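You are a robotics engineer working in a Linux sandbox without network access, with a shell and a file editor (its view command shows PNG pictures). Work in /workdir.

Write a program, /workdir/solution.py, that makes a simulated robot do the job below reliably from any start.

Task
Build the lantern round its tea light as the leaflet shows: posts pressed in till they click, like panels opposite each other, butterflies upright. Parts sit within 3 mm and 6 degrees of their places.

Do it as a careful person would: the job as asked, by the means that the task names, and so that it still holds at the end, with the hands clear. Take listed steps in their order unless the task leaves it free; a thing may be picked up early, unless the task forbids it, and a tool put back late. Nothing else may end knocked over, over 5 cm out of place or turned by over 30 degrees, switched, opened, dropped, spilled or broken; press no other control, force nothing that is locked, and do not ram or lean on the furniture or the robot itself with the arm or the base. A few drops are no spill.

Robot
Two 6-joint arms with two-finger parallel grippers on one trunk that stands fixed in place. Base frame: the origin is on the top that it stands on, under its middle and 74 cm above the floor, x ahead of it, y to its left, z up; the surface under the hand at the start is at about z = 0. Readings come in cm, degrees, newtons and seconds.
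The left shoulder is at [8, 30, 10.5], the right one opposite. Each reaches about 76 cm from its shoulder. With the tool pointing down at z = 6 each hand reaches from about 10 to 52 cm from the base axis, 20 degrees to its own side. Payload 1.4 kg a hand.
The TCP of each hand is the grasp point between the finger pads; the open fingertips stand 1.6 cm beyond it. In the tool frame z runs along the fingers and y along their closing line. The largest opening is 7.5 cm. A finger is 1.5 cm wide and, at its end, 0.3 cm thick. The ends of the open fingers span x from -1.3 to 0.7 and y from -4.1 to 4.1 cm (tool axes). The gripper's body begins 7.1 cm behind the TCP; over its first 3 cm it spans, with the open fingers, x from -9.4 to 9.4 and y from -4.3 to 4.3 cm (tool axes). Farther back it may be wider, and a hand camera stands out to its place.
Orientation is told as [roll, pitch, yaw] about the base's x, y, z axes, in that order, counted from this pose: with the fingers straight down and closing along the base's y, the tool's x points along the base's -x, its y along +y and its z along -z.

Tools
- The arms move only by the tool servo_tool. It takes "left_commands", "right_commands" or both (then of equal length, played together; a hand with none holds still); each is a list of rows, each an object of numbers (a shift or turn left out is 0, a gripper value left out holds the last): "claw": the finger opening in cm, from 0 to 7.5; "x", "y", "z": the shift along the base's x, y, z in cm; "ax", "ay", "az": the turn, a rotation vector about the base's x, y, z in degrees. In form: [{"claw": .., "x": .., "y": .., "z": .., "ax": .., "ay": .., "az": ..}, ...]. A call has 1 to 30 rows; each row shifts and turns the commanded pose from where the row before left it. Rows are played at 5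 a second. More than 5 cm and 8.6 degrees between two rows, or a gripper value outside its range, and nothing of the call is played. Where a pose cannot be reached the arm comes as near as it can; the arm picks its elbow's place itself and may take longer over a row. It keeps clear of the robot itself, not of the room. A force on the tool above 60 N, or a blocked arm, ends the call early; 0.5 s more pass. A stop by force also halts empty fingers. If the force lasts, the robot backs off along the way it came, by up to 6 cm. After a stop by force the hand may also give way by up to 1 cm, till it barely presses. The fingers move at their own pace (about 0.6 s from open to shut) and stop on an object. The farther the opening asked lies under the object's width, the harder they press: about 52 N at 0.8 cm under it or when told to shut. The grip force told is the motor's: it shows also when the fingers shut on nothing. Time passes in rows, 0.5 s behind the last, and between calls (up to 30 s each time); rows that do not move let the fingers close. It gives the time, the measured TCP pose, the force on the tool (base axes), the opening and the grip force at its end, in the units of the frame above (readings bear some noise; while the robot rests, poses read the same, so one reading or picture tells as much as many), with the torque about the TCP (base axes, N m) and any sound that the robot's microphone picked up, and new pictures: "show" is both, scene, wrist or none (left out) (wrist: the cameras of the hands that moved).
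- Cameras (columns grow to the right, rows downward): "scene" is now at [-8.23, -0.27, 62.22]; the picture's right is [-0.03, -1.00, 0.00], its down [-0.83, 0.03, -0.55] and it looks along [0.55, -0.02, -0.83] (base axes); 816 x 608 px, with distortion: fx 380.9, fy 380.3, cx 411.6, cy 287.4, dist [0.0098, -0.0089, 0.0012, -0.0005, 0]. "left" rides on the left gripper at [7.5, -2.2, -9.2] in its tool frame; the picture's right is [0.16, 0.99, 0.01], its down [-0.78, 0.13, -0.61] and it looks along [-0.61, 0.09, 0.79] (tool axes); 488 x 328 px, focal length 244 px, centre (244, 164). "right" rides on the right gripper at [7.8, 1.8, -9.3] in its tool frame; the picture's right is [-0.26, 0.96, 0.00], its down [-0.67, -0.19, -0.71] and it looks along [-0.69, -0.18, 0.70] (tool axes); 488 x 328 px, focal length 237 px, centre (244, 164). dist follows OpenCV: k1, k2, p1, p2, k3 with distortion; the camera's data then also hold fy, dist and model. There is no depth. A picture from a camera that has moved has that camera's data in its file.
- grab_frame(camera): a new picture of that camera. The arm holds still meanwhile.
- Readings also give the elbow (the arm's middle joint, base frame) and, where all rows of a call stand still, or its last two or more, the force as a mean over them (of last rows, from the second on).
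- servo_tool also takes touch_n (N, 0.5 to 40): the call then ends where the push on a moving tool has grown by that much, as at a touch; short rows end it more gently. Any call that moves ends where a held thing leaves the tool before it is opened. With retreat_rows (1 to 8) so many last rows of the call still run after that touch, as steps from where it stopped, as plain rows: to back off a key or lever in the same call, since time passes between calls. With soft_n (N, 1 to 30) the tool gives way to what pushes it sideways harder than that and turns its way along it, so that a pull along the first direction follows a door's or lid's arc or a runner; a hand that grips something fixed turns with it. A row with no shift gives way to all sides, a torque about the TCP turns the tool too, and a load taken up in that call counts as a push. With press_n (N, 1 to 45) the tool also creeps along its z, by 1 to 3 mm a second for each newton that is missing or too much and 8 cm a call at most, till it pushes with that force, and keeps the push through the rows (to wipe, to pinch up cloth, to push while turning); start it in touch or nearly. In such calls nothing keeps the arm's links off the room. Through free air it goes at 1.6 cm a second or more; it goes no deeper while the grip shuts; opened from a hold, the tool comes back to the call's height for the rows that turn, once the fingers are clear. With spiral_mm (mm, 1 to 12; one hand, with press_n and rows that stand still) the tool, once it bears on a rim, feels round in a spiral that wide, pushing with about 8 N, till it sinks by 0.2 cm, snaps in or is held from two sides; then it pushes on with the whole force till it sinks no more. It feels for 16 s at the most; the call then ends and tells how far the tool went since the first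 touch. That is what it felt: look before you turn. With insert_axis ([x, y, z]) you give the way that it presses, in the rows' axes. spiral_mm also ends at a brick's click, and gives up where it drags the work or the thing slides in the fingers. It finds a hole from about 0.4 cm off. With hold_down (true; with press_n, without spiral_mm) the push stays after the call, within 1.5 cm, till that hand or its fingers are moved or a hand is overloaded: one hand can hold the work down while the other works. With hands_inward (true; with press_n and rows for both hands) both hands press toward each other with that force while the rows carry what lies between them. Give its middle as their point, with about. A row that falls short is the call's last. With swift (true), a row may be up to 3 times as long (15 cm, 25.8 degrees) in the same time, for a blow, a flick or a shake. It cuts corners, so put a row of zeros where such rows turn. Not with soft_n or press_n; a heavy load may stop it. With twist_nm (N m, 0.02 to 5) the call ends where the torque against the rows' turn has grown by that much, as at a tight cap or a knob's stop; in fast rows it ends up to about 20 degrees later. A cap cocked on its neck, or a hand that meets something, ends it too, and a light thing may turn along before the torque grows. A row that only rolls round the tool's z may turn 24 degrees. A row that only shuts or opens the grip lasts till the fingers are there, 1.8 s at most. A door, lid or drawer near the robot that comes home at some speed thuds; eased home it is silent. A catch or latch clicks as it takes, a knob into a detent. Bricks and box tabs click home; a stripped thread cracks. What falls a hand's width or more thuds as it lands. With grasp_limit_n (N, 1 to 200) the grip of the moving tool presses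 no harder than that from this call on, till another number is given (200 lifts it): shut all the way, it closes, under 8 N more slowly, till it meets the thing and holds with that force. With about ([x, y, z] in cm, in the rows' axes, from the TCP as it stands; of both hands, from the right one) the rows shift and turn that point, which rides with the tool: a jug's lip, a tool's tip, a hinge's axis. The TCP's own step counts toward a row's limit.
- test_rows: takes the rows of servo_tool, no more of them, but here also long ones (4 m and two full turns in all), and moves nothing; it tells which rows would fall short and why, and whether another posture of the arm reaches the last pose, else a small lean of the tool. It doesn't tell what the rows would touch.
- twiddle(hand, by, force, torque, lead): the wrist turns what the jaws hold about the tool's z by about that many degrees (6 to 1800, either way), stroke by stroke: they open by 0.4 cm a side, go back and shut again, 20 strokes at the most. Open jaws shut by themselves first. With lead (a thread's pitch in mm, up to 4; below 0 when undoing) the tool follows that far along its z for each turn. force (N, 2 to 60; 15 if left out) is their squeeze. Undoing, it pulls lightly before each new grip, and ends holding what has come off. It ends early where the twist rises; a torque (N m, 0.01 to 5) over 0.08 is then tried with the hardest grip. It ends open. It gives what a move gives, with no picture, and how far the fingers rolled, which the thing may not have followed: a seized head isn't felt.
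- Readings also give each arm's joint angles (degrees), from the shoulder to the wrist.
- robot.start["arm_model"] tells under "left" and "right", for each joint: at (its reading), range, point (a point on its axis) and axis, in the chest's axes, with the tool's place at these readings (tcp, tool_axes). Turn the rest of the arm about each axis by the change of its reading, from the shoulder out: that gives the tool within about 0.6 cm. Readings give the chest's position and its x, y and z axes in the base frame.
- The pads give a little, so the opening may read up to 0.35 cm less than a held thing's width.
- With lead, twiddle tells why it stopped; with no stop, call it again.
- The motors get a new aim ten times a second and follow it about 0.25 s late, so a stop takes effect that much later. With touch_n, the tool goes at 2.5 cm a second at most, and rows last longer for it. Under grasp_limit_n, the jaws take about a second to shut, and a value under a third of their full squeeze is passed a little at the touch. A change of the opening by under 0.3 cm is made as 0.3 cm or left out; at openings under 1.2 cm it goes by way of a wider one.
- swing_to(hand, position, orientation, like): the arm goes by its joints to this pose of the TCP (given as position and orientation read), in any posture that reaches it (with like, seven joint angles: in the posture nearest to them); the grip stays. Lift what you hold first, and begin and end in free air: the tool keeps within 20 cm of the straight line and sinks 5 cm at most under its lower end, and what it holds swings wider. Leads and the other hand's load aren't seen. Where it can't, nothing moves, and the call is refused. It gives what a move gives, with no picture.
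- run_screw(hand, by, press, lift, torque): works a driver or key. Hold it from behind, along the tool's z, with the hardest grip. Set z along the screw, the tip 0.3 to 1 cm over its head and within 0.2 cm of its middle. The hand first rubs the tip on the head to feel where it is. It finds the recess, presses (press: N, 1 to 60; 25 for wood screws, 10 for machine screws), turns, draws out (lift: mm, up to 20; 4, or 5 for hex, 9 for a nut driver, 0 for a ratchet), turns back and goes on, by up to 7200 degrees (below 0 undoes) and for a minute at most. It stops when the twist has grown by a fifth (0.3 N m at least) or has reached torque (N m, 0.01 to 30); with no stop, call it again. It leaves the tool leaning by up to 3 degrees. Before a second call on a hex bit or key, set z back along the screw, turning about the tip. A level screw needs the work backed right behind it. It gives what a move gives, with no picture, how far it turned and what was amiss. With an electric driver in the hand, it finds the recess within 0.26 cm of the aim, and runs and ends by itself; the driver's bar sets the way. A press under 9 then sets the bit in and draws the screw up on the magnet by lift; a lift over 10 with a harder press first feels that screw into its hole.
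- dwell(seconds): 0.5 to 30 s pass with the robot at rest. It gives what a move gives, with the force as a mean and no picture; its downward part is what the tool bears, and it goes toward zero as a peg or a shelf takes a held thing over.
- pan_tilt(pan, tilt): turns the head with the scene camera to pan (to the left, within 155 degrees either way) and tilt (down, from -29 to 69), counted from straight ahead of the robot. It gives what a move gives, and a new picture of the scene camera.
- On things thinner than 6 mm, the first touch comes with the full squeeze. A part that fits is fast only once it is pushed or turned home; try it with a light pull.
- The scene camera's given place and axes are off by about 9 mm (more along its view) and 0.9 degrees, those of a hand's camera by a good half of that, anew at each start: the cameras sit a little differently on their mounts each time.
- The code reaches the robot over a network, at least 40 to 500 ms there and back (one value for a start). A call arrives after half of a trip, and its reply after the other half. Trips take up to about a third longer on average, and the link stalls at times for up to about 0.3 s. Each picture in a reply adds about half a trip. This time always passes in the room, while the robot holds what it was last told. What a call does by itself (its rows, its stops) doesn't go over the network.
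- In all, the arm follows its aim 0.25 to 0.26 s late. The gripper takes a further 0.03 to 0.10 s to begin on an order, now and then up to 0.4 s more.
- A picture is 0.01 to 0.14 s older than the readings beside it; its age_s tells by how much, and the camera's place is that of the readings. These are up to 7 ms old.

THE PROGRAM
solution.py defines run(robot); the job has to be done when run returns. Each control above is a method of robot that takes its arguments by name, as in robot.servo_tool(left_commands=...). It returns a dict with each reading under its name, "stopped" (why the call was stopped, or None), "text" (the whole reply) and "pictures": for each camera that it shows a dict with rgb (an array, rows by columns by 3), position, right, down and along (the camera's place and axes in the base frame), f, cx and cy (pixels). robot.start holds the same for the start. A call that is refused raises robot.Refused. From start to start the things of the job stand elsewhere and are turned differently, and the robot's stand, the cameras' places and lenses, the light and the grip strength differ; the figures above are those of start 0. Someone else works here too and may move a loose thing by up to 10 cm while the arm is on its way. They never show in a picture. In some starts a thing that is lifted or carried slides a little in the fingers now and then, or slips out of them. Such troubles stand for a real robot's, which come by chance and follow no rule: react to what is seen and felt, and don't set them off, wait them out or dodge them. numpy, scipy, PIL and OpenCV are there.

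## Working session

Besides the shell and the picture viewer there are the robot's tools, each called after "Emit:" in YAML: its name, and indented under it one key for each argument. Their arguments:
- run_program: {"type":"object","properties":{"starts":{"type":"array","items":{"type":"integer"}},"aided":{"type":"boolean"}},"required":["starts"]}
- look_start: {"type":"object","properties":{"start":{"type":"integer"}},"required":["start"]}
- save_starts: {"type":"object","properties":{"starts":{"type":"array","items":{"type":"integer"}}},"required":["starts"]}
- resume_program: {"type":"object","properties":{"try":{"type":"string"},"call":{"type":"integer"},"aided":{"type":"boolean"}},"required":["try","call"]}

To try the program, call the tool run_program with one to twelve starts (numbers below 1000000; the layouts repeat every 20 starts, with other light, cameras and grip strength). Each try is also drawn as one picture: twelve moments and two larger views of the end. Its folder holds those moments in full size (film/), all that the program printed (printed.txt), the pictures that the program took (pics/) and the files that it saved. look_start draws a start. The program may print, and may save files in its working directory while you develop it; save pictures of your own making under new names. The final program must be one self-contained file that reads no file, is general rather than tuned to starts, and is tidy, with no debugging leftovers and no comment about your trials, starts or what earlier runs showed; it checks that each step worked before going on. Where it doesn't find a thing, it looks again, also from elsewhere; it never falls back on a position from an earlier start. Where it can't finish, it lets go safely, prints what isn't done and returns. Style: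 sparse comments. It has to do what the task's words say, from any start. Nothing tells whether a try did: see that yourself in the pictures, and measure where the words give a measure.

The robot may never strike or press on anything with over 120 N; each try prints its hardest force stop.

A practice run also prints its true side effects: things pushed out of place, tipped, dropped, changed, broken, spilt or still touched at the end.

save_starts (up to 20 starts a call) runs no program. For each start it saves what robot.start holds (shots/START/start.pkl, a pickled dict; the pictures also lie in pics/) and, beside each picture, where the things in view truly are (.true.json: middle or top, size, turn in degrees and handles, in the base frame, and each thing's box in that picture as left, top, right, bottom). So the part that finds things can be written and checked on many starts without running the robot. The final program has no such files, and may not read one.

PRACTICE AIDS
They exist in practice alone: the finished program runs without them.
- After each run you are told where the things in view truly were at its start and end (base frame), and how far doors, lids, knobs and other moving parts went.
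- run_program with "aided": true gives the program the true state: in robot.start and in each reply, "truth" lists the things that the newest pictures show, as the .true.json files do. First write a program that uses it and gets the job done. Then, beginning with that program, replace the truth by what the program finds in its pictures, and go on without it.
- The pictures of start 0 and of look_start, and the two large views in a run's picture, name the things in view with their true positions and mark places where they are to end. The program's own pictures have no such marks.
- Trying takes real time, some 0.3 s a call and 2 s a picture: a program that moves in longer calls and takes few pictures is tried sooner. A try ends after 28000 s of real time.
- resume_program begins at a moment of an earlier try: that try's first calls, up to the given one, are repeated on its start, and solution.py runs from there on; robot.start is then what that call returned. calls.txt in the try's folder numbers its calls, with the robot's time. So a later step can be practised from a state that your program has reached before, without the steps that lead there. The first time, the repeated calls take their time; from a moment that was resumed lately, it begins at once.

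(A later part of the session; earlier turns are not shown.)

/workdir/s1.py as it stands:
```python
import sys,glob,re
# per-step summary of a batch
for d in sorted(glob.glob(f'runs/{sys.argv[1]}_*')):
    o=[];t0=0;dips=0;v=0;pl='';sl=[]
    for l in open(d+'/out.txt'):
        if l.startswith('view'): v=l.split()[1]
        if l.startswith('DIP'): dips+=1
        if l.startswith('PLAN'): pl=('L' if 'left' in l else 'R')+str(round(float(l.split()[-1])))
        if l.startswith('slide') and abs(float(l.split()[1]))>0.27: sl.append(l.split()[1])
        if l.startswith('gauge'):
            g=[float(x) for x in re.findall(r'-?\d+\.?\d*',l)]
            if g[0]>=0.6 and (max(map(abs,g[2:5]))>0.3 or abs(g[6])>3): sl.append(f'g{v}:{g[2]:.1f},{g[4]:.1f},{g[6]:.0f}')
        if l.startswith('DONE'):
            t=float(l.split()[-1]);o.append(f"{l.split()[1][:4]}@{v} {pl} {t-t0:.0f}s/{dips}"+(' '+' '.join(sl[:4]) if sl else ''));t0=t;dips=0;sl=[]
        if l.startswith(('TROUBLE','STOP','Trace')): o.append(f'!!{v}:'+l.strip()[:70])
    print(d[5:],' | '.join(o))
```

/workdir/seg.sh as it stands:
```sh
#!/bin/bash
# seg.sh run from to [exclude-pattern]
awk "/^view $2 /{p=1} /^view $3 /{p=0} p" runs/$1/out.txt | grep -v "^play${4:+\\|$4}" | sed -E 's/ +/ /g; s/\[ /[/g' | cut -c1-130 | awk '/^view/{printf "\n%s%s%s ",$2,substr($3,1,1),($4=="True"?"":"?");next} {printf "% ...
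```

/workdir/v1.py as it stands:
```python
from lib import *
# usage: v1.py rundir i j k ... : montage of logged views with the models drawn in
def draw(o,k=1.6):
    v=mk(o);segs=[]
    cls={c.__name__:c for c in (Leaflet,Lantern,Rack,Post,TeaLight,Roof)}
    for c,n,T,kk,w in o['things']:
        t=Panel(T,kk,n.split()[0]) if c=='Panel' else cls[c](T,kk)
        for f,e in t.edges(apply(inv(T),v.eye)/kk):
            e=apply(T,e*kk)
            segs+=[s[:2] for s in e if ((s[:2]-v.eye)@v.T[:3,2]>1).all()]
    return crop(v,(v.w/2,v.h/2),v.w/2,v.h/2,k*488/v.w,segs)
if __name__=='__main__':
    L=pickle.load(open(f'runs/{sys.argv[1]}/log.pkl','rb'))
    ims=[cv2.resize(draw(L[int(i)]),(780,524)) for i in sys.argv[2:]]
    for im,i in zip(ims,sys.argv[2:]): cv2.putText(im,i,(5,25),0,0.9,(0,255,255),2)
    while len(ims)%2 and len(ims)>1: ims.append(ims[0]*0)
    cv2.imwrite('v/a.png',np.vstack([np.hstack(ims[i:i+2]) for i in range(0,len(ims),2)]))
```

Emit:
run_program:
  starts: [60,61,62,63,64,65,66,67,68,69,70,71]

```text
start 60: the program ran to its end; ended at 712 s after 393 calls; force stops 0; side effects: none; picture: runs/020_start60/film.png
truly, at the start (base frame, cm): square lantern base middle [24.5, -2.5, 0.9], turned -96.0 degrees; teal butterfly panel middle [24.1, 19.4, 5.1], turned -92.0 degrees; purple flower panel middle [28.1, 19.3, 5.1], turned -92.0 degrees; teal butterfly panel middle [32.1, 19.2, 5.1], turned -92.0 degrees; purple flower panel middle [36.1, 19.0, 5.1], turned -92.0 degrees; white wax tea light middle [24.7, -16.5, 1.8], turned 24.0 degrees; lantern roof middle [31.1, -28.0, 3.7], turned -120.0 degrees; grooved post middle [23.6, 12.6, 5.1], turned 153.0 degrees; grooved post middle [27.6, 12.4, 5.1], turned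 121.0 degrees; grooved post middle [31.6, 12.3, 5.1], turned -52.0 degrees; grooved post middle [35.7, 12.2, 5.1], turned -61.0 degrees; roof board middle [28.1, -21.5, 0.5], turned -102.0 degrees; panel rack middle [29.8, 16.9, 1.1], turned -92.0 degrees; lantern leaflet middle [57.0, -8.5, 13.1], turned -94.0 degrees; pink napkin middle [27.9, -54.4, 1.5], its own corners [[23.9, -57.2, 0.0], [19.1, -50.8, 0.0], [25.0, -43.2, 0.0], [38.3, -63.8, 0.0]], 32% lying open
truly, at the end (base frame, cm): square lantern base middle [24.5, -2.5, 0.9], turned -96.0 degrees; teal butterfly panel middle [24.1, -6.1, 5.5], turned -6.0 degrees; purple flower panel middle [28.0, -2.8, 5.5], turned -96.0 degrees; teal butterfly panel middle [24.8, 1.1, 5.5], turned -6.0 degrees; purple flower panel middle [20.8, -2.1, 5.5], turned -96.0 degrees; white wax tea light middle [24.5, -2.6, 2.1], turned 152.0 degrees; lantern roof middle [24.5, -2.5, 12.0], turned -6.0 degrees; grooved post middle [27.7, -6.5, 5.2], turned 175.0 degrees; grooved post middle [28.4, 0.8, 5.2], turned 174.0 degrees; grooved post middle [21.2, 1.5, 5.2], turned -95.0 degrees; grooved post middle [20.5, -5.8, 5.2], turned 175.0 degrees; pink napkin middle [27.9, -54.4, 1.5], its own corners [[23.9, -57.2, 0.0], [19.1, -50.8, 0.0], [25.0, -43.2, 0.0], [38.3, -63.8, 0.0]], 32% lying open; roof board middle [28.1, -21.5, 0.5], turned -102.0 degrees; panel rack middle [29.8, 16.9, 1.1], turned -92.0 degrees
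The lantern is built.

start 61: the program ran to its end; ended at 791 s after 473 calls; force stops 0; side effects: none; picture: runs/020_start61/film.png
truly, at the start (base frame, cm): square lantern base middle [20.6, -10.6, 0.5], turned -15.0 degrees; teal butterfly panel middle [11.7, 13.4, 4.7], turned -78.0 degrees; purple flower panel middle [15.7, 14.2, 4.7], turned -78.0 degrees; teal butterfly panel middle [19.6, 15.0, 4.7], turned -78.0 degrees; purple flower panel middle [23.5, 15.8, 4.7], turned -78.0 degrees; white wax tea light middle [22.8, -21.6, 1.3], turned 20.0 degrees; lantern roof middle [33.3, -29.6, 3.2], turned -41.0 degrees; grooved post middle [12.9, 6.6, 4.7], turned -64.0 degrees; grooved post middle [16.8, 7.4, 4.7], turned 140.0 degrees; grooved post middle [20.8, 8.3, 4.7], turned -144.0 degrees; grooved post middle [24.7, 9.1, 4.7], turned 130.0 degrees; roof board middle [27.5, -26.1, 0.1], turned -85.0 degrees; lantern leaflet middle [47.2, -4.5, 11.9], turned -72.0 degrees; panel rack middle [17.9, 12.3, 0.7], turned -78.0 degrees; pink napkin middle [37.7, -57.1, 1.1], its own corners [[34.7, -61.0, -0.4], [28.2, -56.2, -0.4], [31.6, -47.2, -0.4], [50.4, -63.1, -0.4]], 32% lying open
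truly, at the end (base frame, cm): square lantern base middle [20.6, -10.6, 0.5], turned -15.0 degrees; purple flower panel middle [19.6, -14.1, 5.1], turned 166.0 degrees; teal butterfly panel middle [17.1, -9.7, 5.1], turned -105.0 degrees; purple flower panel middle [21.5, -7.1, 5.1], turned -15.0 degrees; lantern roof middle [20.6, -10.6, 11.6], turned 75.0 degrees; grooved post middle [18.0, -6.2, 4.8], turned -104.0 degrees; grooved post middle [16.2, -13.2, 4.8], turned 75.0 degrees; roof board middle [27.5, -26.1, 0.1], turned -85.0 degrees; pink napkin middle [37.7, -57.1, 1.1], its own corners [[34.7, -61.0, -0.4], [28.2, -56.2, -0.4], [31.6, -47.2, -0.4], [50.4, -63.1, -0.4]], 32% lying open; panel rack middle [17.9, 12.3, 0.7], turned -79.0 degrees
The lantern is built.

start 62: the program ran to its end; ended at 1086 s after 552 calls; force stops 0; side effects: none; picture: runs/020_start62/film.png
truly, at the start (base frame, cm): square lantern base middle [28.0, -1.0, 0.9], turned 39.0 degrees; teal butterfly panel middle [27.4, 18.2, 5.0], turned -91.0 degrees; purple flower panel middle [23.5, 18.2, 5.0], turned -91.0 degrees; teal butterfly panel middle [31.4, 18.1, 5.0], turned -91.0 degrees; purple flower panel middle [35.3, 18.0, 5.0], turned -91.0 degrees; white wax tea light middle [25.4, -19.1, 1.7], turned 39.0 degrees; lantern roof middle [37.4, -16.6, 3.3], turned 100.0 degrees; grooved post middle [23.1, 11.5, 5.0], turned -94.0 degrees; grooved post middle [27.1, 11.4, 5.0], turned -59.0 degrees; grooved post middle [31.0, 11.3, 5.0], turned -107.0 degrees; grooved post middle [35.0, 11.2, 5.0], turned -66.0 degrees; roof board middle [29.5, -22.5, 0.4], turned -87.0 degrees; panel rack middle [29.1, 15.9, 1.0], turned -91.0 degrees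; lantern leaflet middle [52.9, 6.1, 12.6], turned -88.0 degrees; pink napkin middle [33.1, -55.3, 1.5], its own corners [[29.3, -58.4, 0.0], [24.0, -52.4, 0.0], [29.2, -44.3, 0.0], [44.2, -63.8, 0.0]], 32% lying open
truly, at the end (base frame, cm): square lantern base middle [28.1, -1.0, 0.9], turned 39.0 degrees; teal butterfly panel middle [25.3, -3.3, 5.4], turned -51.0 degrees; purple flower panel middle [30.4, -3.8, 5.4], turned -141.0 degrees; teal butterfly panel middle [30.8, 1.2, 5.4], turned -51.0 degrees; purple flower panel middle [25.8, 1.7, 5.4], turned -141.0 degrees; lantern roof middle [28.1, -1.1, 11.7], turned 129.0 degrees; grooved post middle [33.1, -1.6, 5.1], turned -141.0 degrees; grooved post middle [23.0, -0.5, 5.1], turned -51.0 degrees; grooved post middle [28.6, 4.0, 5.1], turned -141.0 degrees; grooved post middle [27.5, -6.1, 5.1], turned -140.0 degrees; pink napkin middle [33.1, -55.3, 1.5], its own corners [[29.3, -58.4, 0.0], [24.0, -52.4, 0.0], [29.2, -44.3, 0.0], [44.2, -63.8, 0.0]], 32% lying open; roof board middle [29.5, -22.5, 0.4], turned -87.0 degrees; panel rack middle [29.4, 16.0, 1.0], turned -92.0 degrees
The lantern is built.

start 63: the program ran to its end; ended at 843 s after 410 calls; force stops 0; side effects: none; picture: runs/020_start63/film.png
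truly, at the start (base frame, cm): square lantern base middle [22.8, -1.1, 0.4], turned 16.0 degrees; teal butterfly panel middle [18.6, 18.3, 4.6], turned -78.0 degrees; purple flower panel middle [22.6, 19.1, 4.6], turned -78.0 degrees; teal butterfly panel middle [26.5, 19.9, 4.6], turned -78.0 degrees; purple flower panel middle [30.5, 20.7, 4.6], turned -78.0 degrees; white wax tea light middle [38.5, -26.0, 1.2], turned 57.0 degrees; lantern roof middle [35.7, -16.4, 3.1], turned 5.0 degrees; grooved post middle [19.8, 11.4, 4.6], turned -148.0 degrees; grooved post middle [23.7, 12.3, 4.6], turned -155.0 degrees; grooved post middle [27.7, 13.1, 4.6], turned 179.0 degrees; grooved post middle [31.7, 13.9, 4.6], turned 11.0 degrees; roof board middle [31.8, -22.4, -0.1], turned -80.0 degrees; panel rack middle [24.8, 17.2, 0.5], turned -78.0 degrees; pink napkin middle [44.2, -53.1, 1.0], its own corners [[41.1, -56.9, -0.5], [34.7, -52.1, -0.5], [38.2, -43.2, -0.5], [56.8, -59.1, -0.5]], 32% lying open; lantern leaflet middle [56.1, -4.5, 12.3], turned -82.0 degrees
truly, at the end (base frame, cm): square lantern base middle [22.8, -1.1, 0.4], turned 16.0 degrees; teal butterfly panel middle [23.9, -4.6, 5.0], turned -164.0 degrees; purple flower panel middle [26.4, -0.1, 5.0], turned -74.0 degrees; teal butterfly panel middle [21.8, 2.4, 5.0], turned 16.0 degrees; purple flower panel middle [19.3, -2.2, 5.0], turned -74.0 degrees; lantern roof middle [22.8, -1.2, 11.5], turned 16.0 degrees; grooved post middle [27.4, -3.6, 4.7], turned -164.0 degrees; grooved post middle [20.3, -5.7, 4.7], turned -164.0 degrees; grooved post middle [18.3, 1.4, 4.7], turned 106.0 degrees; grooved post middle [25.3, 3.4, 4.7], turned -74.0 degrees; pink napkin middle [44.2, -53.1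, 1.0], its own corners [[41.1, -56.9, -0.5], [34.7, -52.1, -0.5], [38.2, -43.2, -0.5], [56.8, -59.1, -0.5]], 32% lying open; roof board middle [31.8, -22.4, -0.1], turned -80.0 degrees; panel rack middle [24.8, 17.2, 0.5], turned -78.0 degrees
The lantern is built.

start 64: the program ran to its end; ended at 922 s after 436 calls; force stops 0; side effects: none; picture: runs/020_start64/film.png
truly, at the start (base frame, cm): square lantern base middle [25.4, 0.4, 0.1], turned 99.0 degrees; teal butterfly panel middle [28.0, 20.4, 4.3], turned -113.0 degrees; purple flower panel middle [31.7, 18.9, 4.3], turned -113.0 degrees; teal butterfly panel middle [35.4, 17.3, 4.3], turned -113.0 degrees; purple flower panel middle [39.1, 15.8, 4.3], turned -113.0 degrees; white wax tea light middle [21.9, -18.1, 1.0], turned 58.0 degrees; lantern roof middle [33.6, -14.8, 2.6], turned 121.0 degrees; grooved post middle [25.1, 14.1, 4.3], turned 115.0 degrees; grooved post middle [28.9, 12.6, 4.3], turned 72.0 degrees; grooved post middle [32.6, 11.0, 4.3], turned -178.0 degrees; grooved post middle [36.3, 9.5, 4.3], turned -19.0 degrees; panel rack middle [32.5, 16.0, 0.3], turned -113.0 degrees; roof board middle [26.7, -20.3, -0.3], turned -91.0 degrees; lantern leaflet middle [55.0, -4.3, 12.1], turned -104.0 degrees; pink napkin middle [22.0, -53.2, 0.7], its own corners [[17.8, -55.5, -0.8], [13.7, -48.6, -0.8], [20.4, -41.7, -0.8], [31.4, -63.7, -0.8]], 32% lying open
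truly, at the end (base frame, cm): square lantern base middle [25.5, 0.3, 0.1], turned 99.0 degrees; teal butterfly panel middle [26.0, -3.3, 4.7], turned -171.0 degrees; purple flower panel middle [29.1, 0.8, 4.7], turned -81.0 degrees; teal butterfly panel middle [25.0, 3.9, 4.7], turned 9.0 degrees; purple flower panel middle [21.9, -0.3, 4.7], turned -81.0 degrees; lantern roof middle [25.5, 0.2, 11.2], turned 99.0 degrees; grooved post middle [22.5, -3.9, 4.4], turned 100.0 degrees; grooved post middle [29.7, -2.7, 4.4], turned 8.0 degrees; grooved post middle [21.3, 3.3, 4.4], turned 100.0 degrees; grooved post middle [28.5, 4.5, 4.4], turned -81.0 degrees; pink napkin middle [22.0, -53.2, 0.7], its own corners [[17.8, -55.5, -0.8], [13.7, -48.6, -0.8], [20.4, -41.7, -0.8], [31.4, -63.7, -0.8]], 32% lying open; roof board middle [26.7, -20.3, -0.3], turned -91.0 degrees; panel rack middle [32.5, 16.0, 0.3], turned -112.0 degrees
The lantern is built.

start 65: the program ran to its end; ended at 878 s after 455 calls; force stops 0; side effects: none; picture: runs/020_start65/film.png
truly, at the start (base frame, cm): square lantern base middle [20.5, -12.8, 0.3], turned 77.0 degrees; teal butterfly panel middle [22.3, 12.7, 4.4], turned -99.0 degrees; purple flower panel middle [26.1, 12.1, 4.4], turned -99.0 degrees; teal butterfly panel middle [30.0, 11.6, 4.4], turned -99.0 degrees; purple flower panel middle [33.8, 11.0, 4.4], turned -99.0 degrees; white wax tea light middle [14.5, -29.9, 1.3], turned -19.0 degrees; lantern roof middle [26.3, -34.0, 3.2], turned 91.0 degrees; grooved post middle [21.1, 6.2, 4.4], turned 178.0 degrees; grooved post middle [24.9, 5.6, 4.4], turned -12.0 degrees; grooved post middle [28.7, 5.0, 4.4], turned -161.0 degrees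; grooved post middle [32.6, 4.4, 4.4], turned -116.0 degrees; roof board middle [22.1, -29.5, 0.0], turned -97.0 degrees; lantern leaflet middle [51.9, -9.6, 12.6], turned -95.0 degrees; panel rack middle [27.5, 9.7, 0.5], turned -99.0 degrees; pink napkin middle [20.7, -61.1, 1.0], its own corners [[16.5, -63.6, -0.5], [12.2, -56.8, -0.5], [18.7, -49.7, -0.5], [30.3, -71.3, -0.5]], 32% lying open
truly, at the end (base frame, cm): square lantern base middle [20.5, -12.8, 0.3], turned 77.0 degrees; purple flower panel middle [17.1, -12.1, 4.8], turned -103.0 degrees; lantern roof middle [20.6, -12.8, 11.1], turned 167.0 degrees; grooved post middle [16.3, -15.5, 4.5], turned 166.0 degrees; grooved post middle [17.9, -8.6, 4.5], turned -103.0 degrees; roof board middle [22.1, -29.5, 0.0], turned -97.0 degrees; pink napkin middle [20.7, -61.1, 1.0], its own corners [[16.5, -63.6, -0.5], [12.2, -56.8, -0.5], [18.7, -49.7, -0.5], [30.3, -71.3, -0.5]], 32% lying open; panel rack middle [27.5, 9.7, 0.5], turned -99.0 degrees; lantern leaflet middle [51.9, -9.6, 12.6], turned -95.0 degrees
The lantern is built.

start 66: the program ran to its end; ended at 692 s after 386 calls; force stops 0; side effects: none; picture: runs/020_start66/film.png
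truly, at the start (base frame, cm): square lantern base middle [22.6, -3.8, 0.0], turned -51.0 degrees; teal butterfly panel middle [22.4, 16.2, 4.1], turned -103.0 degrees; purple flower panel middle [26.2, 15.3, 4.1], turned -103.0 degrees; teal butterfly panel middle [30.0, 14.4, 4.1], turned -103.0 degrees; purple flower panel middle [33.8, 13.5, 4.1], turned -103.0 degrees; white wax tea light middle [15.8, -15.4, 0.9], turned 29.0 degrees; lantern roof middle [25.7, -18.8, 2.7], turned 25.0 degrees; grooved post middle [21.1, 9.7, 4.1], turned 86.0 degrees; grooved post middle [24.8, 8.8, 4.1], turned 93.0 degrees; grooved post middle [28.6, 7.9, 4.1], turned 140.0 degrees; grooved post middle [32.4, 7.0, 4.1], turned 82.0 degrees; roof board middle [22.7, -18.8, -0.4], turned -87.0 degrees; lantern leaflet middle [48.2, -16.4, 11.8], turned -97.0 degrees; panel rack middle [27.8, 12.7, 0.2], turned -103.0 degrees; pink napkin middle [15.8, -55.1, 0.7], its own corners [[11.4, -57.2, -0.8], [7.7, -50.1, -0.8], [14.7, -43.6, -0.8], [24.6, -66.1, -0.8]], 32% lying open
truly, at the end (base frame, cm): square lantern base middle [22.6, -3.9, 0.0], turned -51.0 degrees; teal butterfly panel middle [24.8, -6.6, 4.5], turned -141.0 degrees; purple flower panel middle [19.8, -6.1, 4.5], turned -51.0 degrees; teal butterfly panel middle [20.3, -1.2, 4.5], turned -141.0 degrees; purple flower panel middle [25.3, -1.7, 4.5], turned -51.0 degrees; lantern roof middle [22.6, -3.9, 10.8], turned 39.0 degrees; grooved post middle [27.5, -4.4, 4.2], turned 39.0 degrees; grooved post middle [17.6, -3.4, 4.2], turned 129.0 degrees; grooved post middle [23.1, 1.1, 4.2], turned 129.0 degrees; grooved post middle [22.0, -8.9, 4.2], turned 40.0 degrees; pink napkin middle [15.8, -55.1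, 0.7], its own corners [[11.4, -57.2, -0.8], [7.7, -50.1, -0.8], [14.7, -43.6, -0.8], [24.6, -66.1, -0.8]], 32% lying open; roof board middle [22.7, -18.8, -0.4], turned -87.0 degrees; panel rack middle [27.9, 12.6, 0.2], turned -103.0 degrees; lantern leaflet middle [48.2, -16.4, 11.8], turned -97.0 degrees
The lantern is built.

start 67: the program ran to its end; ended at 1098 s after 568 calls; force stops 0; side effects: none; picture: runs/020_start67/film.png
truly, at the start (base frame, cm): square lantern base middle [30.5, -13.5, 0.6], turned 11.0 degrees; teal butterfly panel middle [28.9, 10.4, 4.7], turned -114.0 degrees; purple flower panel middle [32.3, 8.9, 4.7], turned -114.0 degrees; teal butterfly panel middle [36.1, 7.2, 4.7], turned -114.0 degrees; purple flower panel middle [39.6, 5.6, 4.7], turned -114.0 degrees; white wax tea light middle [23.4, -27.6, 1.4], turned -126.0 degrees; lantern roof middle [34.0, -30.5, 3.3], turned -141.0 degrees; grooved post middle [26.2, 4.2, 4.7], turned 130.0 degrees; grooved post middle [29.8, 2.6, 4.7], turned -154.0 degrees; grooved post middle [33.3, 1.1, 4.7], turned -83.0 degrees; grooved post middle [36.9, -0.5, 4.7], turned 36.0 degrees; roof board middle [29.0, -29.6, 0.2], turned -99.0 degrees; lantern leaflet middle [58.2, -15.1, 12.1], turned -92.0 degrees; panel rack middle [33.4, 6.0, 0.8], turned -114.0 degrees; pink napkin middle [26.6, -64.2, 1.2], its own corners [[22.4, -66.7, -0.3], [18.0, -60.0, -0.3], [24.4, -52.8, -0.3], [36.3, -74.3, -0.3]], 32% lying open
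truly, at the end (base frame, cm): square lantern base middle [30.5, -13.5, 0.6], turned 12.0 degrees; teal butterfly panel middle [28.9, 10.4, 4.7], turned -114.0 degrees; purple flower panel middle [32.3, 8.9, 4.7], turned -114.0 degrees; teal butterfly panel middle [36.0, 7.2, 4.7], turned -114.0 degrees; purple flower panel middle [39.6, 5.6, 4.7], turned -114.0 degrees; white wax tea light middle [30.5, -13.5, 1.8], turned -145.0 degrees; lantern roof middle [34.0, -30.5, 3.3], turned -141.0 degrees; grooved post middle [20.2, -3.0, 0.3], turned 0.0 degrees; grooved post middle [33.3, -9.3, 4.8], turned 100.0 degrees; grooved post middle [34.8, -16.3, 4.8], turned -78.0 degrees; grooved post middle [27.8, -17.7, 4.8], turned 13.0 degrees; roof board middle [29.0, -29.6, 0.2], turned -99.0 degrees; pink napkin middle [26.6, -64.2, 1.2], its own corners [[22.4, -66.7, -0.3], [18.0, -60.0, -0.3], [24.4, -52.8, -0.3], [36.3, -74.3, -0.3]], 32% lying open; panel rack middle [33.4, 6.0, 0.8], turned -114.0 degrees; lantern leaflet middle [58.2, -15.1, 12.1], turned -92.0 degrees
Stopped: no post is to be found. Not built in: post, teal panel, teal panel, purple panel, purple panel, roof.

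start 68: the program ran to its end; ended at 823 s after 422 calls; force stops 0; side effects: none; picture: runs/020_start68/film.png
truly, at the start (base frame, cm): square lantern base middle [17.4, -9.8, 0.8], turned -177.0 degrees; teal butterfly panel middle [17.0, 13.6, 5.1], turned -103.0 degrees; purple flower panel middle [24.9, 11.7, 5.1], turned -103.0 degrees; teal butterfly panel middle [21.0, 12.6, 5.1], turned -103.0 degrees; purple flower panel middle [28.9, 10.7, 5.1], turned -103.0 degrees; white wax tea light middle [15.3, -32.4, 1.7], turned 102.0 degrees; lantern roof middle [31.2, -30.9, 3.4], turned -90.0 degrees; grooved post middle [15.2, 6.8, 5.1], turned 131.0 degrees; grooved post middle [19.2, 5.9, 5.1], turned 25.0 degrees; grooved post middle [23.1, 4.9, 5.1], turned 97.0 degrees; grooved post middle [27.1, 4.0, 5.1], turned -160.0 degrees; roof board middle [22.0, -27.7, 0.4], turned -92.0 degrees; panel rack middle [22.2, 9.9, 0.9], turned -103.0 degrees; lantern leaflet middle [44.4, 0.3, 12.7], turned -90.0 degrees; pink napkin middle [23.3, -61.3, 1.4], its own corners [[19.5, -64.3, -0.1], [14.3, -58.2, -0.1], [19.8, -50.2, -0.1], [34.2, -70.2, -0.1]], 32% lying open
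truly, at the end (base frame, cm): square lantern base middle [17.4, -9.8, 0.8], turned -177.0 degrees; teal butterfly panel middle [13.7, -10.0, 5.4], turned -87.0 degrees; lantern roof middle [17.4, -9.7, 12.0], turned 3.0 degrees; grooved post middle [13.6, -6.3, 5.1], turned 3.0 degrees; grooved post middle [13.9, -13.7, 5.1], turned -177.0 degrees; roof board middle [22.0, -27.7, 0.4], turned -92.0 degrees; pink napkin middle [23.3, -61.3, 1.4], its own corners [[19.5, -64.3, -0.1], [14.3, -58.2, -0.1], [19.8, -50.2, -0.1], [34.2, -70.2, -0.1]], 32% lying open; panel rack middle [22.4, 9.9, 0.9], turned -104.0 degrees
The lantern is built.

start 69: the program ran to its end; ended at 1013 s after 516 calls; force stops 0; side effects: none; picture: runs/020_start69/film.png
truly, at the start (base frame, cm): square lantern base middle [26.3, -6.1, 0.4], turned -13.0 degrees; teal butterfly panel middle [27.8, 15.9, 4.8], turned -107.0 degrees; purple flower panel middle [31.8, 14.7, 4.8], turned -107.0 degrees; teal butterfly panel middle [35.9, 13.5, 4.8], turned -107.0 degrees; purple flower panel middle [39.9, 12.3, 4.8], turned -107.0 degrees; white wax tea light middle [27.1, -25.8, 1.4], turned 37.0 degrees; lantern roof middle [35.6, -21.8, 3.4], turned -171.0 degrees; grooved post middle [25.5, 9.1, 4.8], turned 19.0 degrees; grooved post middle [29.5, 7.9, 4.8], turned 106.0 degrees; grooved post middle [33.6, 6.7, 4.8], turned -149.0 degrees; grooved post middle [37.6, 5.5, 4.8], turned -152.0 degrees; roof board middle [30.0, -22.5, 0.0], turned -91.0 degrees; panel rack middle [32.9, 11.9, 0.5], turned -107.0 degrees; lantern leaflet middle [55.1, 4.9, 11.9], turned -89.0 degrees; pink napkin middle [30.0, -57.4, 0.9], its own corners [[26.0, -60.2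, -0.6], [21.2, -53.7, -0.6], [27.2, -46.1, -0.6], [40.3, -66.9, -0.6]], 32% lying open
truly, at the end (base frame, cm): square lantern base middle [26.3, -6.1, 0.4], turned -13.0 degrees; purple flower panel middle [30.0, -6.9, 5.2], turned -103.0 degrees; teal butterfly panel middle [27.1, -2.4, 5.2], turned -13.0 degrees; purple flower panel middle [22.6, -5.3, 5.2], turned -103.0 degrees; lantern roof middle [26.3, -6.1, 12.0], turned -103.0 degrees; grooved post middle [30.8, -3.3, 4.9], turned 167.0 degrees; grooved post middle [21.7, -9.0, 4.9], turned 77.0 degrees; grooved post middle [23.4, -1.6, 4.9], turned 168.0 degrees; pink napkin middle [30.0, -57.4, 0.9], its own corners [[26.0, -60.2, -0.6], [21.2, -53.7, -0.6], [27.2, -46.1, -0.6], [40.3, -66.9, -0.6]], 32% lying open; roof board middle [30.0, -22.5, 0.0], turned -91.0 degrees; panel rack middle [33.0, 11.9, 0.5], turned -107.0 degrees
The lantern is built.

start 70: the program ran to its end; ended at 822 s after 387 calls; force stops 0; side effects: none; picture: runs/020_start70/film.png
truly, at the start (base frame, cm): square lantern base middle [29.3, 1.1, 0.4], turned 151.0 degrees; teal butterfly panel middle [26.0, 23.6, 4.5], turned -101.0 degrees; purple flower panel middle [29.8, 22.9, 4.5], turned -101.0 degrees; teal butterfly panel middle [33.6, 22.2, 4.5], turned -101.0 degrees; purple flower panel middle [37.4, 21.4, 4.5], turned -101.0 degrees; white wax tea light middle [20.4, -18.6, 1.2], turned 54.0 degrees; lantern roof middle [34.2, -23.1, 2.9], turned -94.0 degrees; grooved post middle [24.5, 17.1, 4.5], turned 160.0 degrees; grooved post middle [28.3, 16.4, 4.5], turned -48.0 degrees; grooved post middle [32.2, 15.6, 4.5], turned 44.0 degrees; grooved post middle [36.0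, 14.9, 4.5], turned 88.0 degrees; panel rack middle [31.1, 20.4, 0.5], turned -101.0 degrees; roof board middle [28.0, -18.6, 0.0], turned -90.0 degrees; pink napkin middle [26.6, -49.9, 1.0], its own corners [[22.5, -52.5, -0.5], [18.0, -45.9, -0.5], [24.2, -38.6, -0.5], [36.6, -59.7, -0.5]], 32% lying open; lantern leaflet middle [53.4, 2.2, 11.8], turned -87.0 degrees
truly, at the end (base frame, cm): square lantern base middle [29.3, 1.1, 0.4], turned 151.0 degrees; teal butterfly panel middle [32.4, -0.5, 4.8], turned -119.0 degrees; purple flower panel middle [27.6, -1.9, 4.8], turned -29.0 degrees; teal butterfly panel middle [26.3, 2.9, 4.8], turned -119.0 degrees; purple flower panel middle [31.0, 4.2, 4.8], turned -29.0 degrees; white wax tea light middle [29.4, 1.0, 1.5], turned 67.0 degrees; lantern roof middle [29.4, 1.1, 11.1], turned -30.0 degrees; grooved post middle [30.7, -3.7, 4.5], turned 151.0 degrees; grooved post middle [28.0, 5.9, 4.5], turned 60.0 degrees; grooved post middle [24.5, -0.2, 4.5], turned 61.0 degrees; grooved post middle [34.1, 2.5, 4.5], turned 60.0 degrees; pink napkin middle [26.6, -49.9, 1.0], its own corners [[22.5, -52.5, -0.5], [18.0, -45.9, -0.5], [24.2, -38.6, -0.5], [36.6, -59.7, -0.5]], 32% lying open; panel rack middle [31.1, 20.4, 0.5], turned -101.0 degrees; roof board middle [28.0, -18.6, 0.0], turned -90.0 degrees
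The lantern is built.

start 71: the program ran to its end; ended at 705 s after 413 calls; force stops 0; side effects: none; picture: runs/020_start71/film.png
truly, at the start (base frame, cm): square lantern base middle [29.4, -3.9, 0.9], turned -25.0 degrees; teal butterfly panel middle [12.4, 14.6, 5.2], turned -80.0 degrees; purple flower panel middle [16.4, 15.3, 5.2], turned -80.0 degrees; teal butterfly panel middle [20.5, 16.0, 5.2], turned -80.0 degrees; purple flower panel middle [24.5, 16.8, 5.2], turned -80.0 degrees; white wax tea light middle [22.4, -32.1, 1.7], turned 43.0 degrees; lantern roof middle [32.9, -26.4, 3.7], turned -142.0 degrees; grooved post middle [13.6, 7.7, 5.2], turned -31.0 degrees; grooved post middle [17.6, 8.4, 5.2], turned 176.0 degrees; grooved post middle [21.7, 9.1, 5.2], turned 139.0 degrees; grooved post middle [25.7, 9.8, 5.2], turned -84.0 degrees; roof board middle [27.2, -25.2, 0.5], turned -67.0 degrees; pink napkin middle [35.1, -54.6, 1.5], its own corners [[32.0, -58.3, 0.0], [25.7, -53.4, 0.0], [29.4, -44.5, 0.0], [47.6, -61.0, 0.0]], 32% lying open; panel rack middle [18.8, 13.4, 1.1], turned -80.0 degrees; lantern leaflet middle [48.6, 0.1, 12.8], turned -69.0 degrees
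truly, at the end (base frame, cm): square lantern base middle [29.4, -3.9, 0.9], turned -25.0 degrees; teal butterfly panel middle [32.8, -5.4, 5.6], turned -115.0 degrees; purple flower panel middle [30.9, -0.5, 5.6], turned -25.0 degrees; teal butterfly panel middle [26.1, -2.3, 5.6], turned -116.0 degrees; purple flower panel middle [27.8, -7.3, 5.6], turned -25.0 degrees; lantern roof middle [29.4, -3.9, 12.2], turned -116.0 degrees; grooved post middle [34.3, -2.1, 5.3], turned -26.0 degrees; grooved post middle [31.2, -8.8, 5.3], turned 156.0 degrees; grooved post middle [27.6, 1.1, 5.3], turned 155.0 degrees; grooved post middle [24.5, -5.7, 5.3], turned -115.0 degrees; pink napkin middle [35.1, -54.6, 1.5], its own corners [[32.0, -58.3, 0.0], [25.7, -53.4, 0.0], [29.4, -44.5, 0.0], [47.6, -61.0, 0.0]], 32% lying open; roof board middle [27.2, -25.2, 0.5], turned -67.0 degrees; panel rack middle [19.0, 13.4, 1.1], turned -80.0 degrees
The lantern is built.
```

```bash
cd /workdir && python3 s1.py 020 | cut -c1-900
```

```text
020_start60 tea@17 R3 80s/1 | post@26 R15 59s/1 | post@38 L15 82s/1 | post@46 L15 55s/1 -0.69 | post@57 L15 69s/1 | teal@65 L16 72s/1 | teal@74 L22 78s/1 g69:0.2,-0.8,-1 | purp@83 L16 76s/1 | purp@91 L16 62s/1 g88:0.0,-0.5,-0 | roof@105 R10 73s/1 g100:0.0,-0.4,-0
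020_start61 tea@17 R3 71s/1 | post@28 R15 78s/2 | post@38 R15 69s/2 | post@49 R15 108s/2 | post@61 R15 79s/2 | teal@70 R16 69s/1 | teal@78 R22 84s/1 | purp@92 L22 96s/1 | purp@100 R22 80s/1 | roof@110 R10 48s/1
020_start62 tea@17 R3 110s/1 | post@30 L15 110s/1 | post@39 L15 86s/1 -2.2 | post@51 L15 120s/2 | post@65 L15 194s/2 | teal@73 L16 77s/1 | teal@83 L16 82s/1 g78:0.1,-0.7,-0 | purp@91 L22 84s/1 g87:0.1,-0.5,-0 | purp@103 R22 156s/2 g98:0.0,0.5,0 g100:0.0,-0.5,-0 | roof@115 R18 57s/1
020_start63 tea@17 R3 87s/1 | post@27 R15 68s/1 | post@39 R22 99s/2 | post@55 L15 142s/2 | post@63 L15 51s/1 | teal@71 L22 83s/1 | teal@79 R22 111s/1 | purp@87 L16 76s/1 | purp@95 L16 56s/1 | roof@106 R10 60s/1
020_start64 tea@17 R3 112s/1 | post@29 L15 109s/1 | post@39 L15 102s/2 | post@47 L15 57s/1 | post@56 L15 65s/1 | teal@65 L22 109s/1 | teal@74 L22 75s/1 | purp@83 L16 106s/1 | purp@91 L16 99s/1 | roof@105 R18 77s/1
020_start65 tea@17 R-7 86s/1 g15:0.0,0.1,-3 | post@29 R15 126s/2 | post@41 R15 79s/2 | post@52 R22 96s/2 | post@64 R15 92s/2 | teal@74 R22 110s/1 | teal@84 R22 87s/1 | purp@92 R22 67s/1 | purp@100 R22 65s/1 | roof@110 R10 64s/1
020_start66 tea@19 R3 77s/1 | post@31 L15 90s/1 | post@39 L15 51s/1 | post@48 L15 56s/1 | post@57 L15 57s/1 | teal@66 R16 112s/1 | teal@75 R22 67s/1 | purp@83 L16 70s/1 | purp@91 L16 51s/1 | roof@100 R10 53s/1
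020_start67 tea@17 R3 94s/1 | !!20:STOP stopped in row 6 (right hand): the held thing left the tool; the  | !!20:TROUBLE the right arm was stopped on its way | post@34 R22 241s/2 | post@47 R15 110s/2 | !!55:TROUBLE the lantern is no longer where it was | !!61:TROUBLE the lantern is no longer where it was | !!68:TROUBLE the lantern is no longer where it was | post@89 R30 437s/4 | !!101:TROUBLE no post is to be found | !!109:TROUBLE no post is to be found | !!117:TROUBLE no post is to be found | !!125:TROUBLE no post is to be found | !!133:TROUBLE no post is to be found | !!141:TROUBLE no post is to be found | !!149:TROUBLE no post is to be found
020_start68 tea@20 R-7 96s/1 | post@33 R15 108s/2 | post@41 R15 78s/1 | post@54 R15 90s/2 | post@68 R15 94s/2 | teal@77 R16 99s/1 | teal@85 R16 59s/1 | purp@93 R22 65s/1 | purp@102 R22 67s/1 | roof@111 R10 58s/1
020_start69 tea@19 R3 96s/1 | post@30 R22 72s/2 | post@45 R22 193s/2 | post@57 L30 99s/1 | post@66 L15 65s/1 | teal@74 L22 77s/1 | teal@86 L22 115s/1 | !!89:TROUBLE the fingers did not close on the purple panel | purp@99 L22 135s/1 | purp@108 R29 94s/1 | roof@120 R10 56s/1
020_start70 tea@17 R3 90s/1 | post@29 L15 94s/1 | post@40 L15 71s/2 | post@48 L15 57s/1 | post@59 L15 99s/2 | teal@67 L16 91s/1 | teal@79 L16 95s/1 | purp@88 L10 86s/1 | purp@96 L10 58s/1 | roof@108 R18 71s/1
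020_start71 tea@17 R3 76s/1 | post@26 R15 56s/1 | post@37 R15 73s/2 | post@49 L15 81s/1 | post@58 L15 48s/1 | teal@67 R22 98s/1 | teal@79 R22 87s/1 | purp@87 L16 67s/1 | purp@95 L22 56s/1 | roof@109 R18 56s/1
```

```bash
cd /workdir && ./seg.sh 020_start67 17 35; grep -n "left the tool" -B3 -A3 runs/020_start67/calls.txt | cut -c1-300; ./seg.sh 020_start67 47 90 push
```

```text
17r track True 0.99 209 [-0.01 0.01 0. -0.01]; SEATED tea light 40 0.79 87 [-0.11 -0.08 0.05 -0. 0. 0.56]; DONE tea light 93.5; 
18r spot post 0.73 0.82 37 [-0.01 -0.19 0. 0. 0. 65.25]; spot post 0.83 0.87 27 [-0. -0.13 0. 0. 0. 50.82]; spot post 0.83 0.89 24 [-0.01 -0.08 -0. 0. -0. 31.5 ]; spot post 0.74 0.88 22 [-0.03 -0.02 -0. 0. -0. 61.14]; PLAN post 1.82 right [-0.37 0. -2.58] 15.0; 
19r flanks 0.8 55; spot post 0.47 0.57 23 [0.2 -0.25 -0. -0. -0. -1.91]; 
20r at [-0.03 0.01 0.11 0.12 -0.38 0.03]; STOP stopped in row 6 (right hand): the held thing left the tool; the commanded pose is now the measured one None; TROUBLE the right arm was stopped on its way; 
21r spot post 0.22 0.3 14 [-0.83 -0.95 0. -0. 0. 81.7 ]; spot post 0.81 0.9 27 [0.02 -0.02 0. 0. -0. 0.25]; spot post 0.83 0.89 24 [0.02 -0.01 0. 0. -0. 0.4 ]; spot post 0.75 0.88 22 [0.02 -0.02 0. 0. -0. -0.64]; PLAN post 2.67 right [-0.42 0. -1.83] 22.0; 
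22r flanks 0.87 69; spot post 0.59 0.78 31 [-0.05 0.01 -0. 0. -0. -0.38]; 
23r at [0.05 0.01 -0.07 -0.2 0.07 -0.06]; 
24r track True 0.98 120 [0.01 0.01 0. 0.04]; slide -0.0; gauge 0.9 27 [0.02 0.01 0.01 0.21 -0.59 -0.03]; 
25r track True 0.97 94 [-0.01 -0.01 0. -0.04]; slide -0.0; 
26r track True 0.97 88 [-0. -0. 0. 0.06]; slide -0.0; HOVER True [0.11 -0.46 3.35 -3.67 0.02 2.08]; 
27r track True 0.97 90 [-0. 0. 0. -0.04]; slide -0.0; DIP post 0 [-1.04 -0.78 -0.98 -7.19 12.73 2.53] [-2.5 -0.7 -0.5]; 
28r track True 0.97 89 [-0. -0. -0. 0.05]; slide -0.0; 
29r track True 0.97 88 [0.01 -0. 0. 0.03]; slide -0.0; 
30r track True 0.97 89 [-0. 0. -0. -0.03]; slide -0.0; 
31r track True 0.97 88 [-0. -0.01 0. 0.07]; slide -0.0; 
32r track True 0.97 89 [0. 0. -0. -0.01]; slide -0.0; HOVER True [1.46 0.16 1.69 -6.76 12.74 0.14]; 
33r track True 0.97 93 [-0. 0. 0. -0.04]; slide -0.0; DIP post 1 [0.89 -0.07 -6.24 -10. 24.29 0.49] [-1.1 -0.3 -0.7]; push 6 [0.9 0.06 2.96] [33.35 -17.73 8.1 ] []; push 12 [0.53 0.01 8.84] [33.34 -17.76 8.02] []; push 18 [0.92 0.01 16.48] [33.28 -17.79 7.95] []; push 24 [-0.16 -0.43 20.91] [33.12 -17.89 7.78] []; push 30 [0.59 0.31 25.84] [32.97 -17.97 7.41] []; push 36 [-0.14 -2.34 31.2 ] [32.85 -18.02 7.32] ['heard: snap']; 
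34r track True 0.85 88 [-0.04 0.03 -0. -0.52]; SEATED post None 0.73 30 [-0.02 0.01 0. -0. 0. 0.82]; DONE post 334.5; 

47r track True 0.81 181 [-0.02 -0. -0. -0.01]; SEATED post None 0.79 33 [-0.08 0.01 0. 0. 0. 0.34]; DONE post 444.3; 
48r spot post 0.75 0.79 22 [-0.01 0. 0. -0. 0. 0.84]; spot post 0.39 0.5 14 [-0.14 1.13 0. 0. -0. 62.31]; PLAN post 2.58 right [-0.47 0. -2.69] 30.0; 
49r flanks 0.94 78; spot post 0.46 0.56 22 [0.02 -0.02 -0. -0. 0. 1. ]; 
50r at [0.02 -0.04 -0.05 0.18 0.33 0.03]; 
51r track True 0.89 115 [-0.05 0.01 0. -0.15]; slide -0.12; gauge 0.69 22 [0.03 0.01 0.01 0.09 -0.61 -0.03]; 
52r track True 0.78 169 [-0. 0.07 -0. -1.26]; slide -0.0; 
53r track True 0.62 128 [-0. 0.04 0. -0.97]; slide -0.0; HOVER True [-0.8 -0.48 2.28 -3.49 5.82 9.75]; 
54r track True 0.46 97 [0.08 -0.12 0. 2.46]; 
55s track True 0.81 13 [0.15 -0.2 0. 0.59]; TROUBLE the lantern is no longer where it was; 
56r track True 0.87 117 [0.02 -0.11 0. 2.14]; slide -0.14; gauge 0.69 22 [-0. -0.01 -0. -0.05 0.02 0.04]; 
57r track True 0.75 168 [-0.03 0.08 -0. -1.17]; slide -0.0; 
58r track True 0.71 146 [0.01 0.03 0. -0.89]; slide -0.0; 
59r track True 0.63 130 [-0.01 0.01 0. -0.23]; slide -0.0; HOVER True [-0.37 -0.14 2.55 1.64 5.91 2.01]; 
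60r track True 0.48 104 [-0.03 0.08 -0. -1.22]; 
61s track True 0.83 15 [0.14 -0.21 0. 0.77]; TROUBLE the lantern is no longer where it was; 
62r track True 0.93 127 [0. -0.12 0. 2.38]; slide -0.12; gauge 0.91 29 [0.03 -0. 0.01 -0.07 -0.46 -0.01]; 
63r track True 0.75 164 [-0.01 0.08 -0. -1.33]; slide -0.0; 
64r track True 0.63 132 [-0. 0.03 0. -0.87]; slide -0.0; 
65r track True 0.62 127 [0.02 0.01 0. -0.19]; slide -0.0; 
66r track True 0.67 137 [-0. -0.01 -0. 0.05]; slide -0.0; HOVER True [-0.62 0.31 2.27 2.77 5.26 -0.24]; 
67r track True 0.48 102 [0.07 -0.13 0. 2.59]; 
68s track True 0.84 16 [0.13 -0.21 0. 0.71]; TROUBLE the lantern is no longer where it was; 
69r track True 0.92 129 [0. -0.12 0. 2.42]; slide -0.07; gauge 0.88 28 [-0.03 0. -0.01 0.05 0.46 -0. ]; 
70r track True 0.8 177 [-0.01 0.06 -0. -1.15]; slide -0.03; 
71r track True 0.64 133 [-0.02 0.05 0. -1.14]; slide -0.05; 
72r track True 0.59 121 [-0. 0.02 0. -0.28]; slide -0.03; 
73r track True 0.62 127 [0.01 0.01 -0. 0.04]; slide -0.03; HOVER True [-0.47 -0.27 2.41 3.2 4.88 -1.81]; 
74r track True 0.61 127 [0.02 -0.01 0. -0.03]; slide -0.05; DIP post 0 [-1.24 -0.29 0.17 -3.43 16.41 -1.2 ] [-1.8 -1.7 -1. ]; 
75r track True 0.64 133 [-0. 0. 0. -0.07]; slide -0.05; HOVER True [0.74 -0.16 3.1 -0.91 5.84 -1.07]; 
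76r track True 0.6 124 [-0. -0.01 -0. 0.15]; slide -0.05; DIP post 1 [0.38 -0.5 0.9 -4.05 11.19 -2.45] [-0.5 -0.1 1.3]; 
77r track True 0.63 129 [0.02 -0.03 0. 0.22]; slide -0.05; 
78r track True 0.66 136 [0.01 0.01 -0. 0.02]; slide -0.05; 
79r track True 0.64 131 [-0. -0. -0. -0.05]; slide -0.05; 
80r track True 0.61 126 [-0.01 0.01 -0. -0.08]; slide -0.05; 
81r track True 0.61 125 [-0. 0.01 0. -0.08]; slide -0.05; HOVER True [0.07 -0.16 3.61 -8.22 13.92 -0.33]; 
82r track True 0.6 121 [0.01 0.01 0. -0.05]; slide -0.03; DIP post 2 [-0.81 -0.6 0.58 -15.18 25.46 0.4 ] [-2.2 -1.2 -0.3]; 
83r track True 0.92 123 [-0. -0.13 0. 2.44]; slide -0.05; gauge 0.91 29 [-0. 0. -0. -0.02 0.04 0.01]; 
84r track True 0.79 172 [-0.01 0.07 -0. -1.23]; slide -0.0; 
85r track True 0.69 143 [-0.01 0.05 0. -0.94]; slide -0.05; 
86r track True 0.65 134 [0. 0.02 0. -0.32]; slide -0.03; HOVER True [-0.8 -0.33 3.17 1.68 5.59 8.98]; 
87r track True 0.55 118 [-0. 0.02 -0. -0.54]; slide -0.03; DIP post 3 [-2.71 -0.14 -7.21 -9.33 28.25 14.8 ] [-0.9 0.7 1.4]; 
88r track True 0.7 158 [0.06 -0.12 0. 2.33]; SEATED post None 0.46 19 [-0.2 0.01 0. 0. 0. -0.22]; 
89r track True 0.97 119 [0. -0.1 0. 1. ]; SEATED post 40 0.85 23 [-0.02 -0.04 0. -0. 0. -0.23]; DONE post 881.0; 
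```

```bash
cd /workdir && ./seg.sh 020_start69 86 92; python3 v1.py 020_start67 20 21 54 55
```

```text
86l track True 0.7 181 [-0.02 0. 0. -0.02]; SEATED teal panel None 0.91 30 [-0. 0. 0. 0. -0. 1.19]; DONE teal panel 717.4; 
87l spot purple panel 0.68 0.97 89 [0.48 -0.25 -0. 1.15 3.77 0.73]; PLAN purple panel 5.03 left [-0.42 0. -4.03] 22.0; 
88l spot purple panel 0.29 0.94 99 [0.05 0.05 -0. 0.06 0.1 0.41]; 
89l at [-0.42 0.14 -2.38 0.67 0.72 1.89]; TROUBLE the fingers did not close on the purple panel; 
90l spot purple panel 0.64 0.97 91 [0.1 -0.16 0.01 0.3 1.08 -0.42]; PLAN purple panel 4.96 left [-0.42 0. -2.83] 22.0; 
91l spot purple panel 0.24 0.97 101 [0.02 0. 0. 0.16 -0.17 0.29]; 
```

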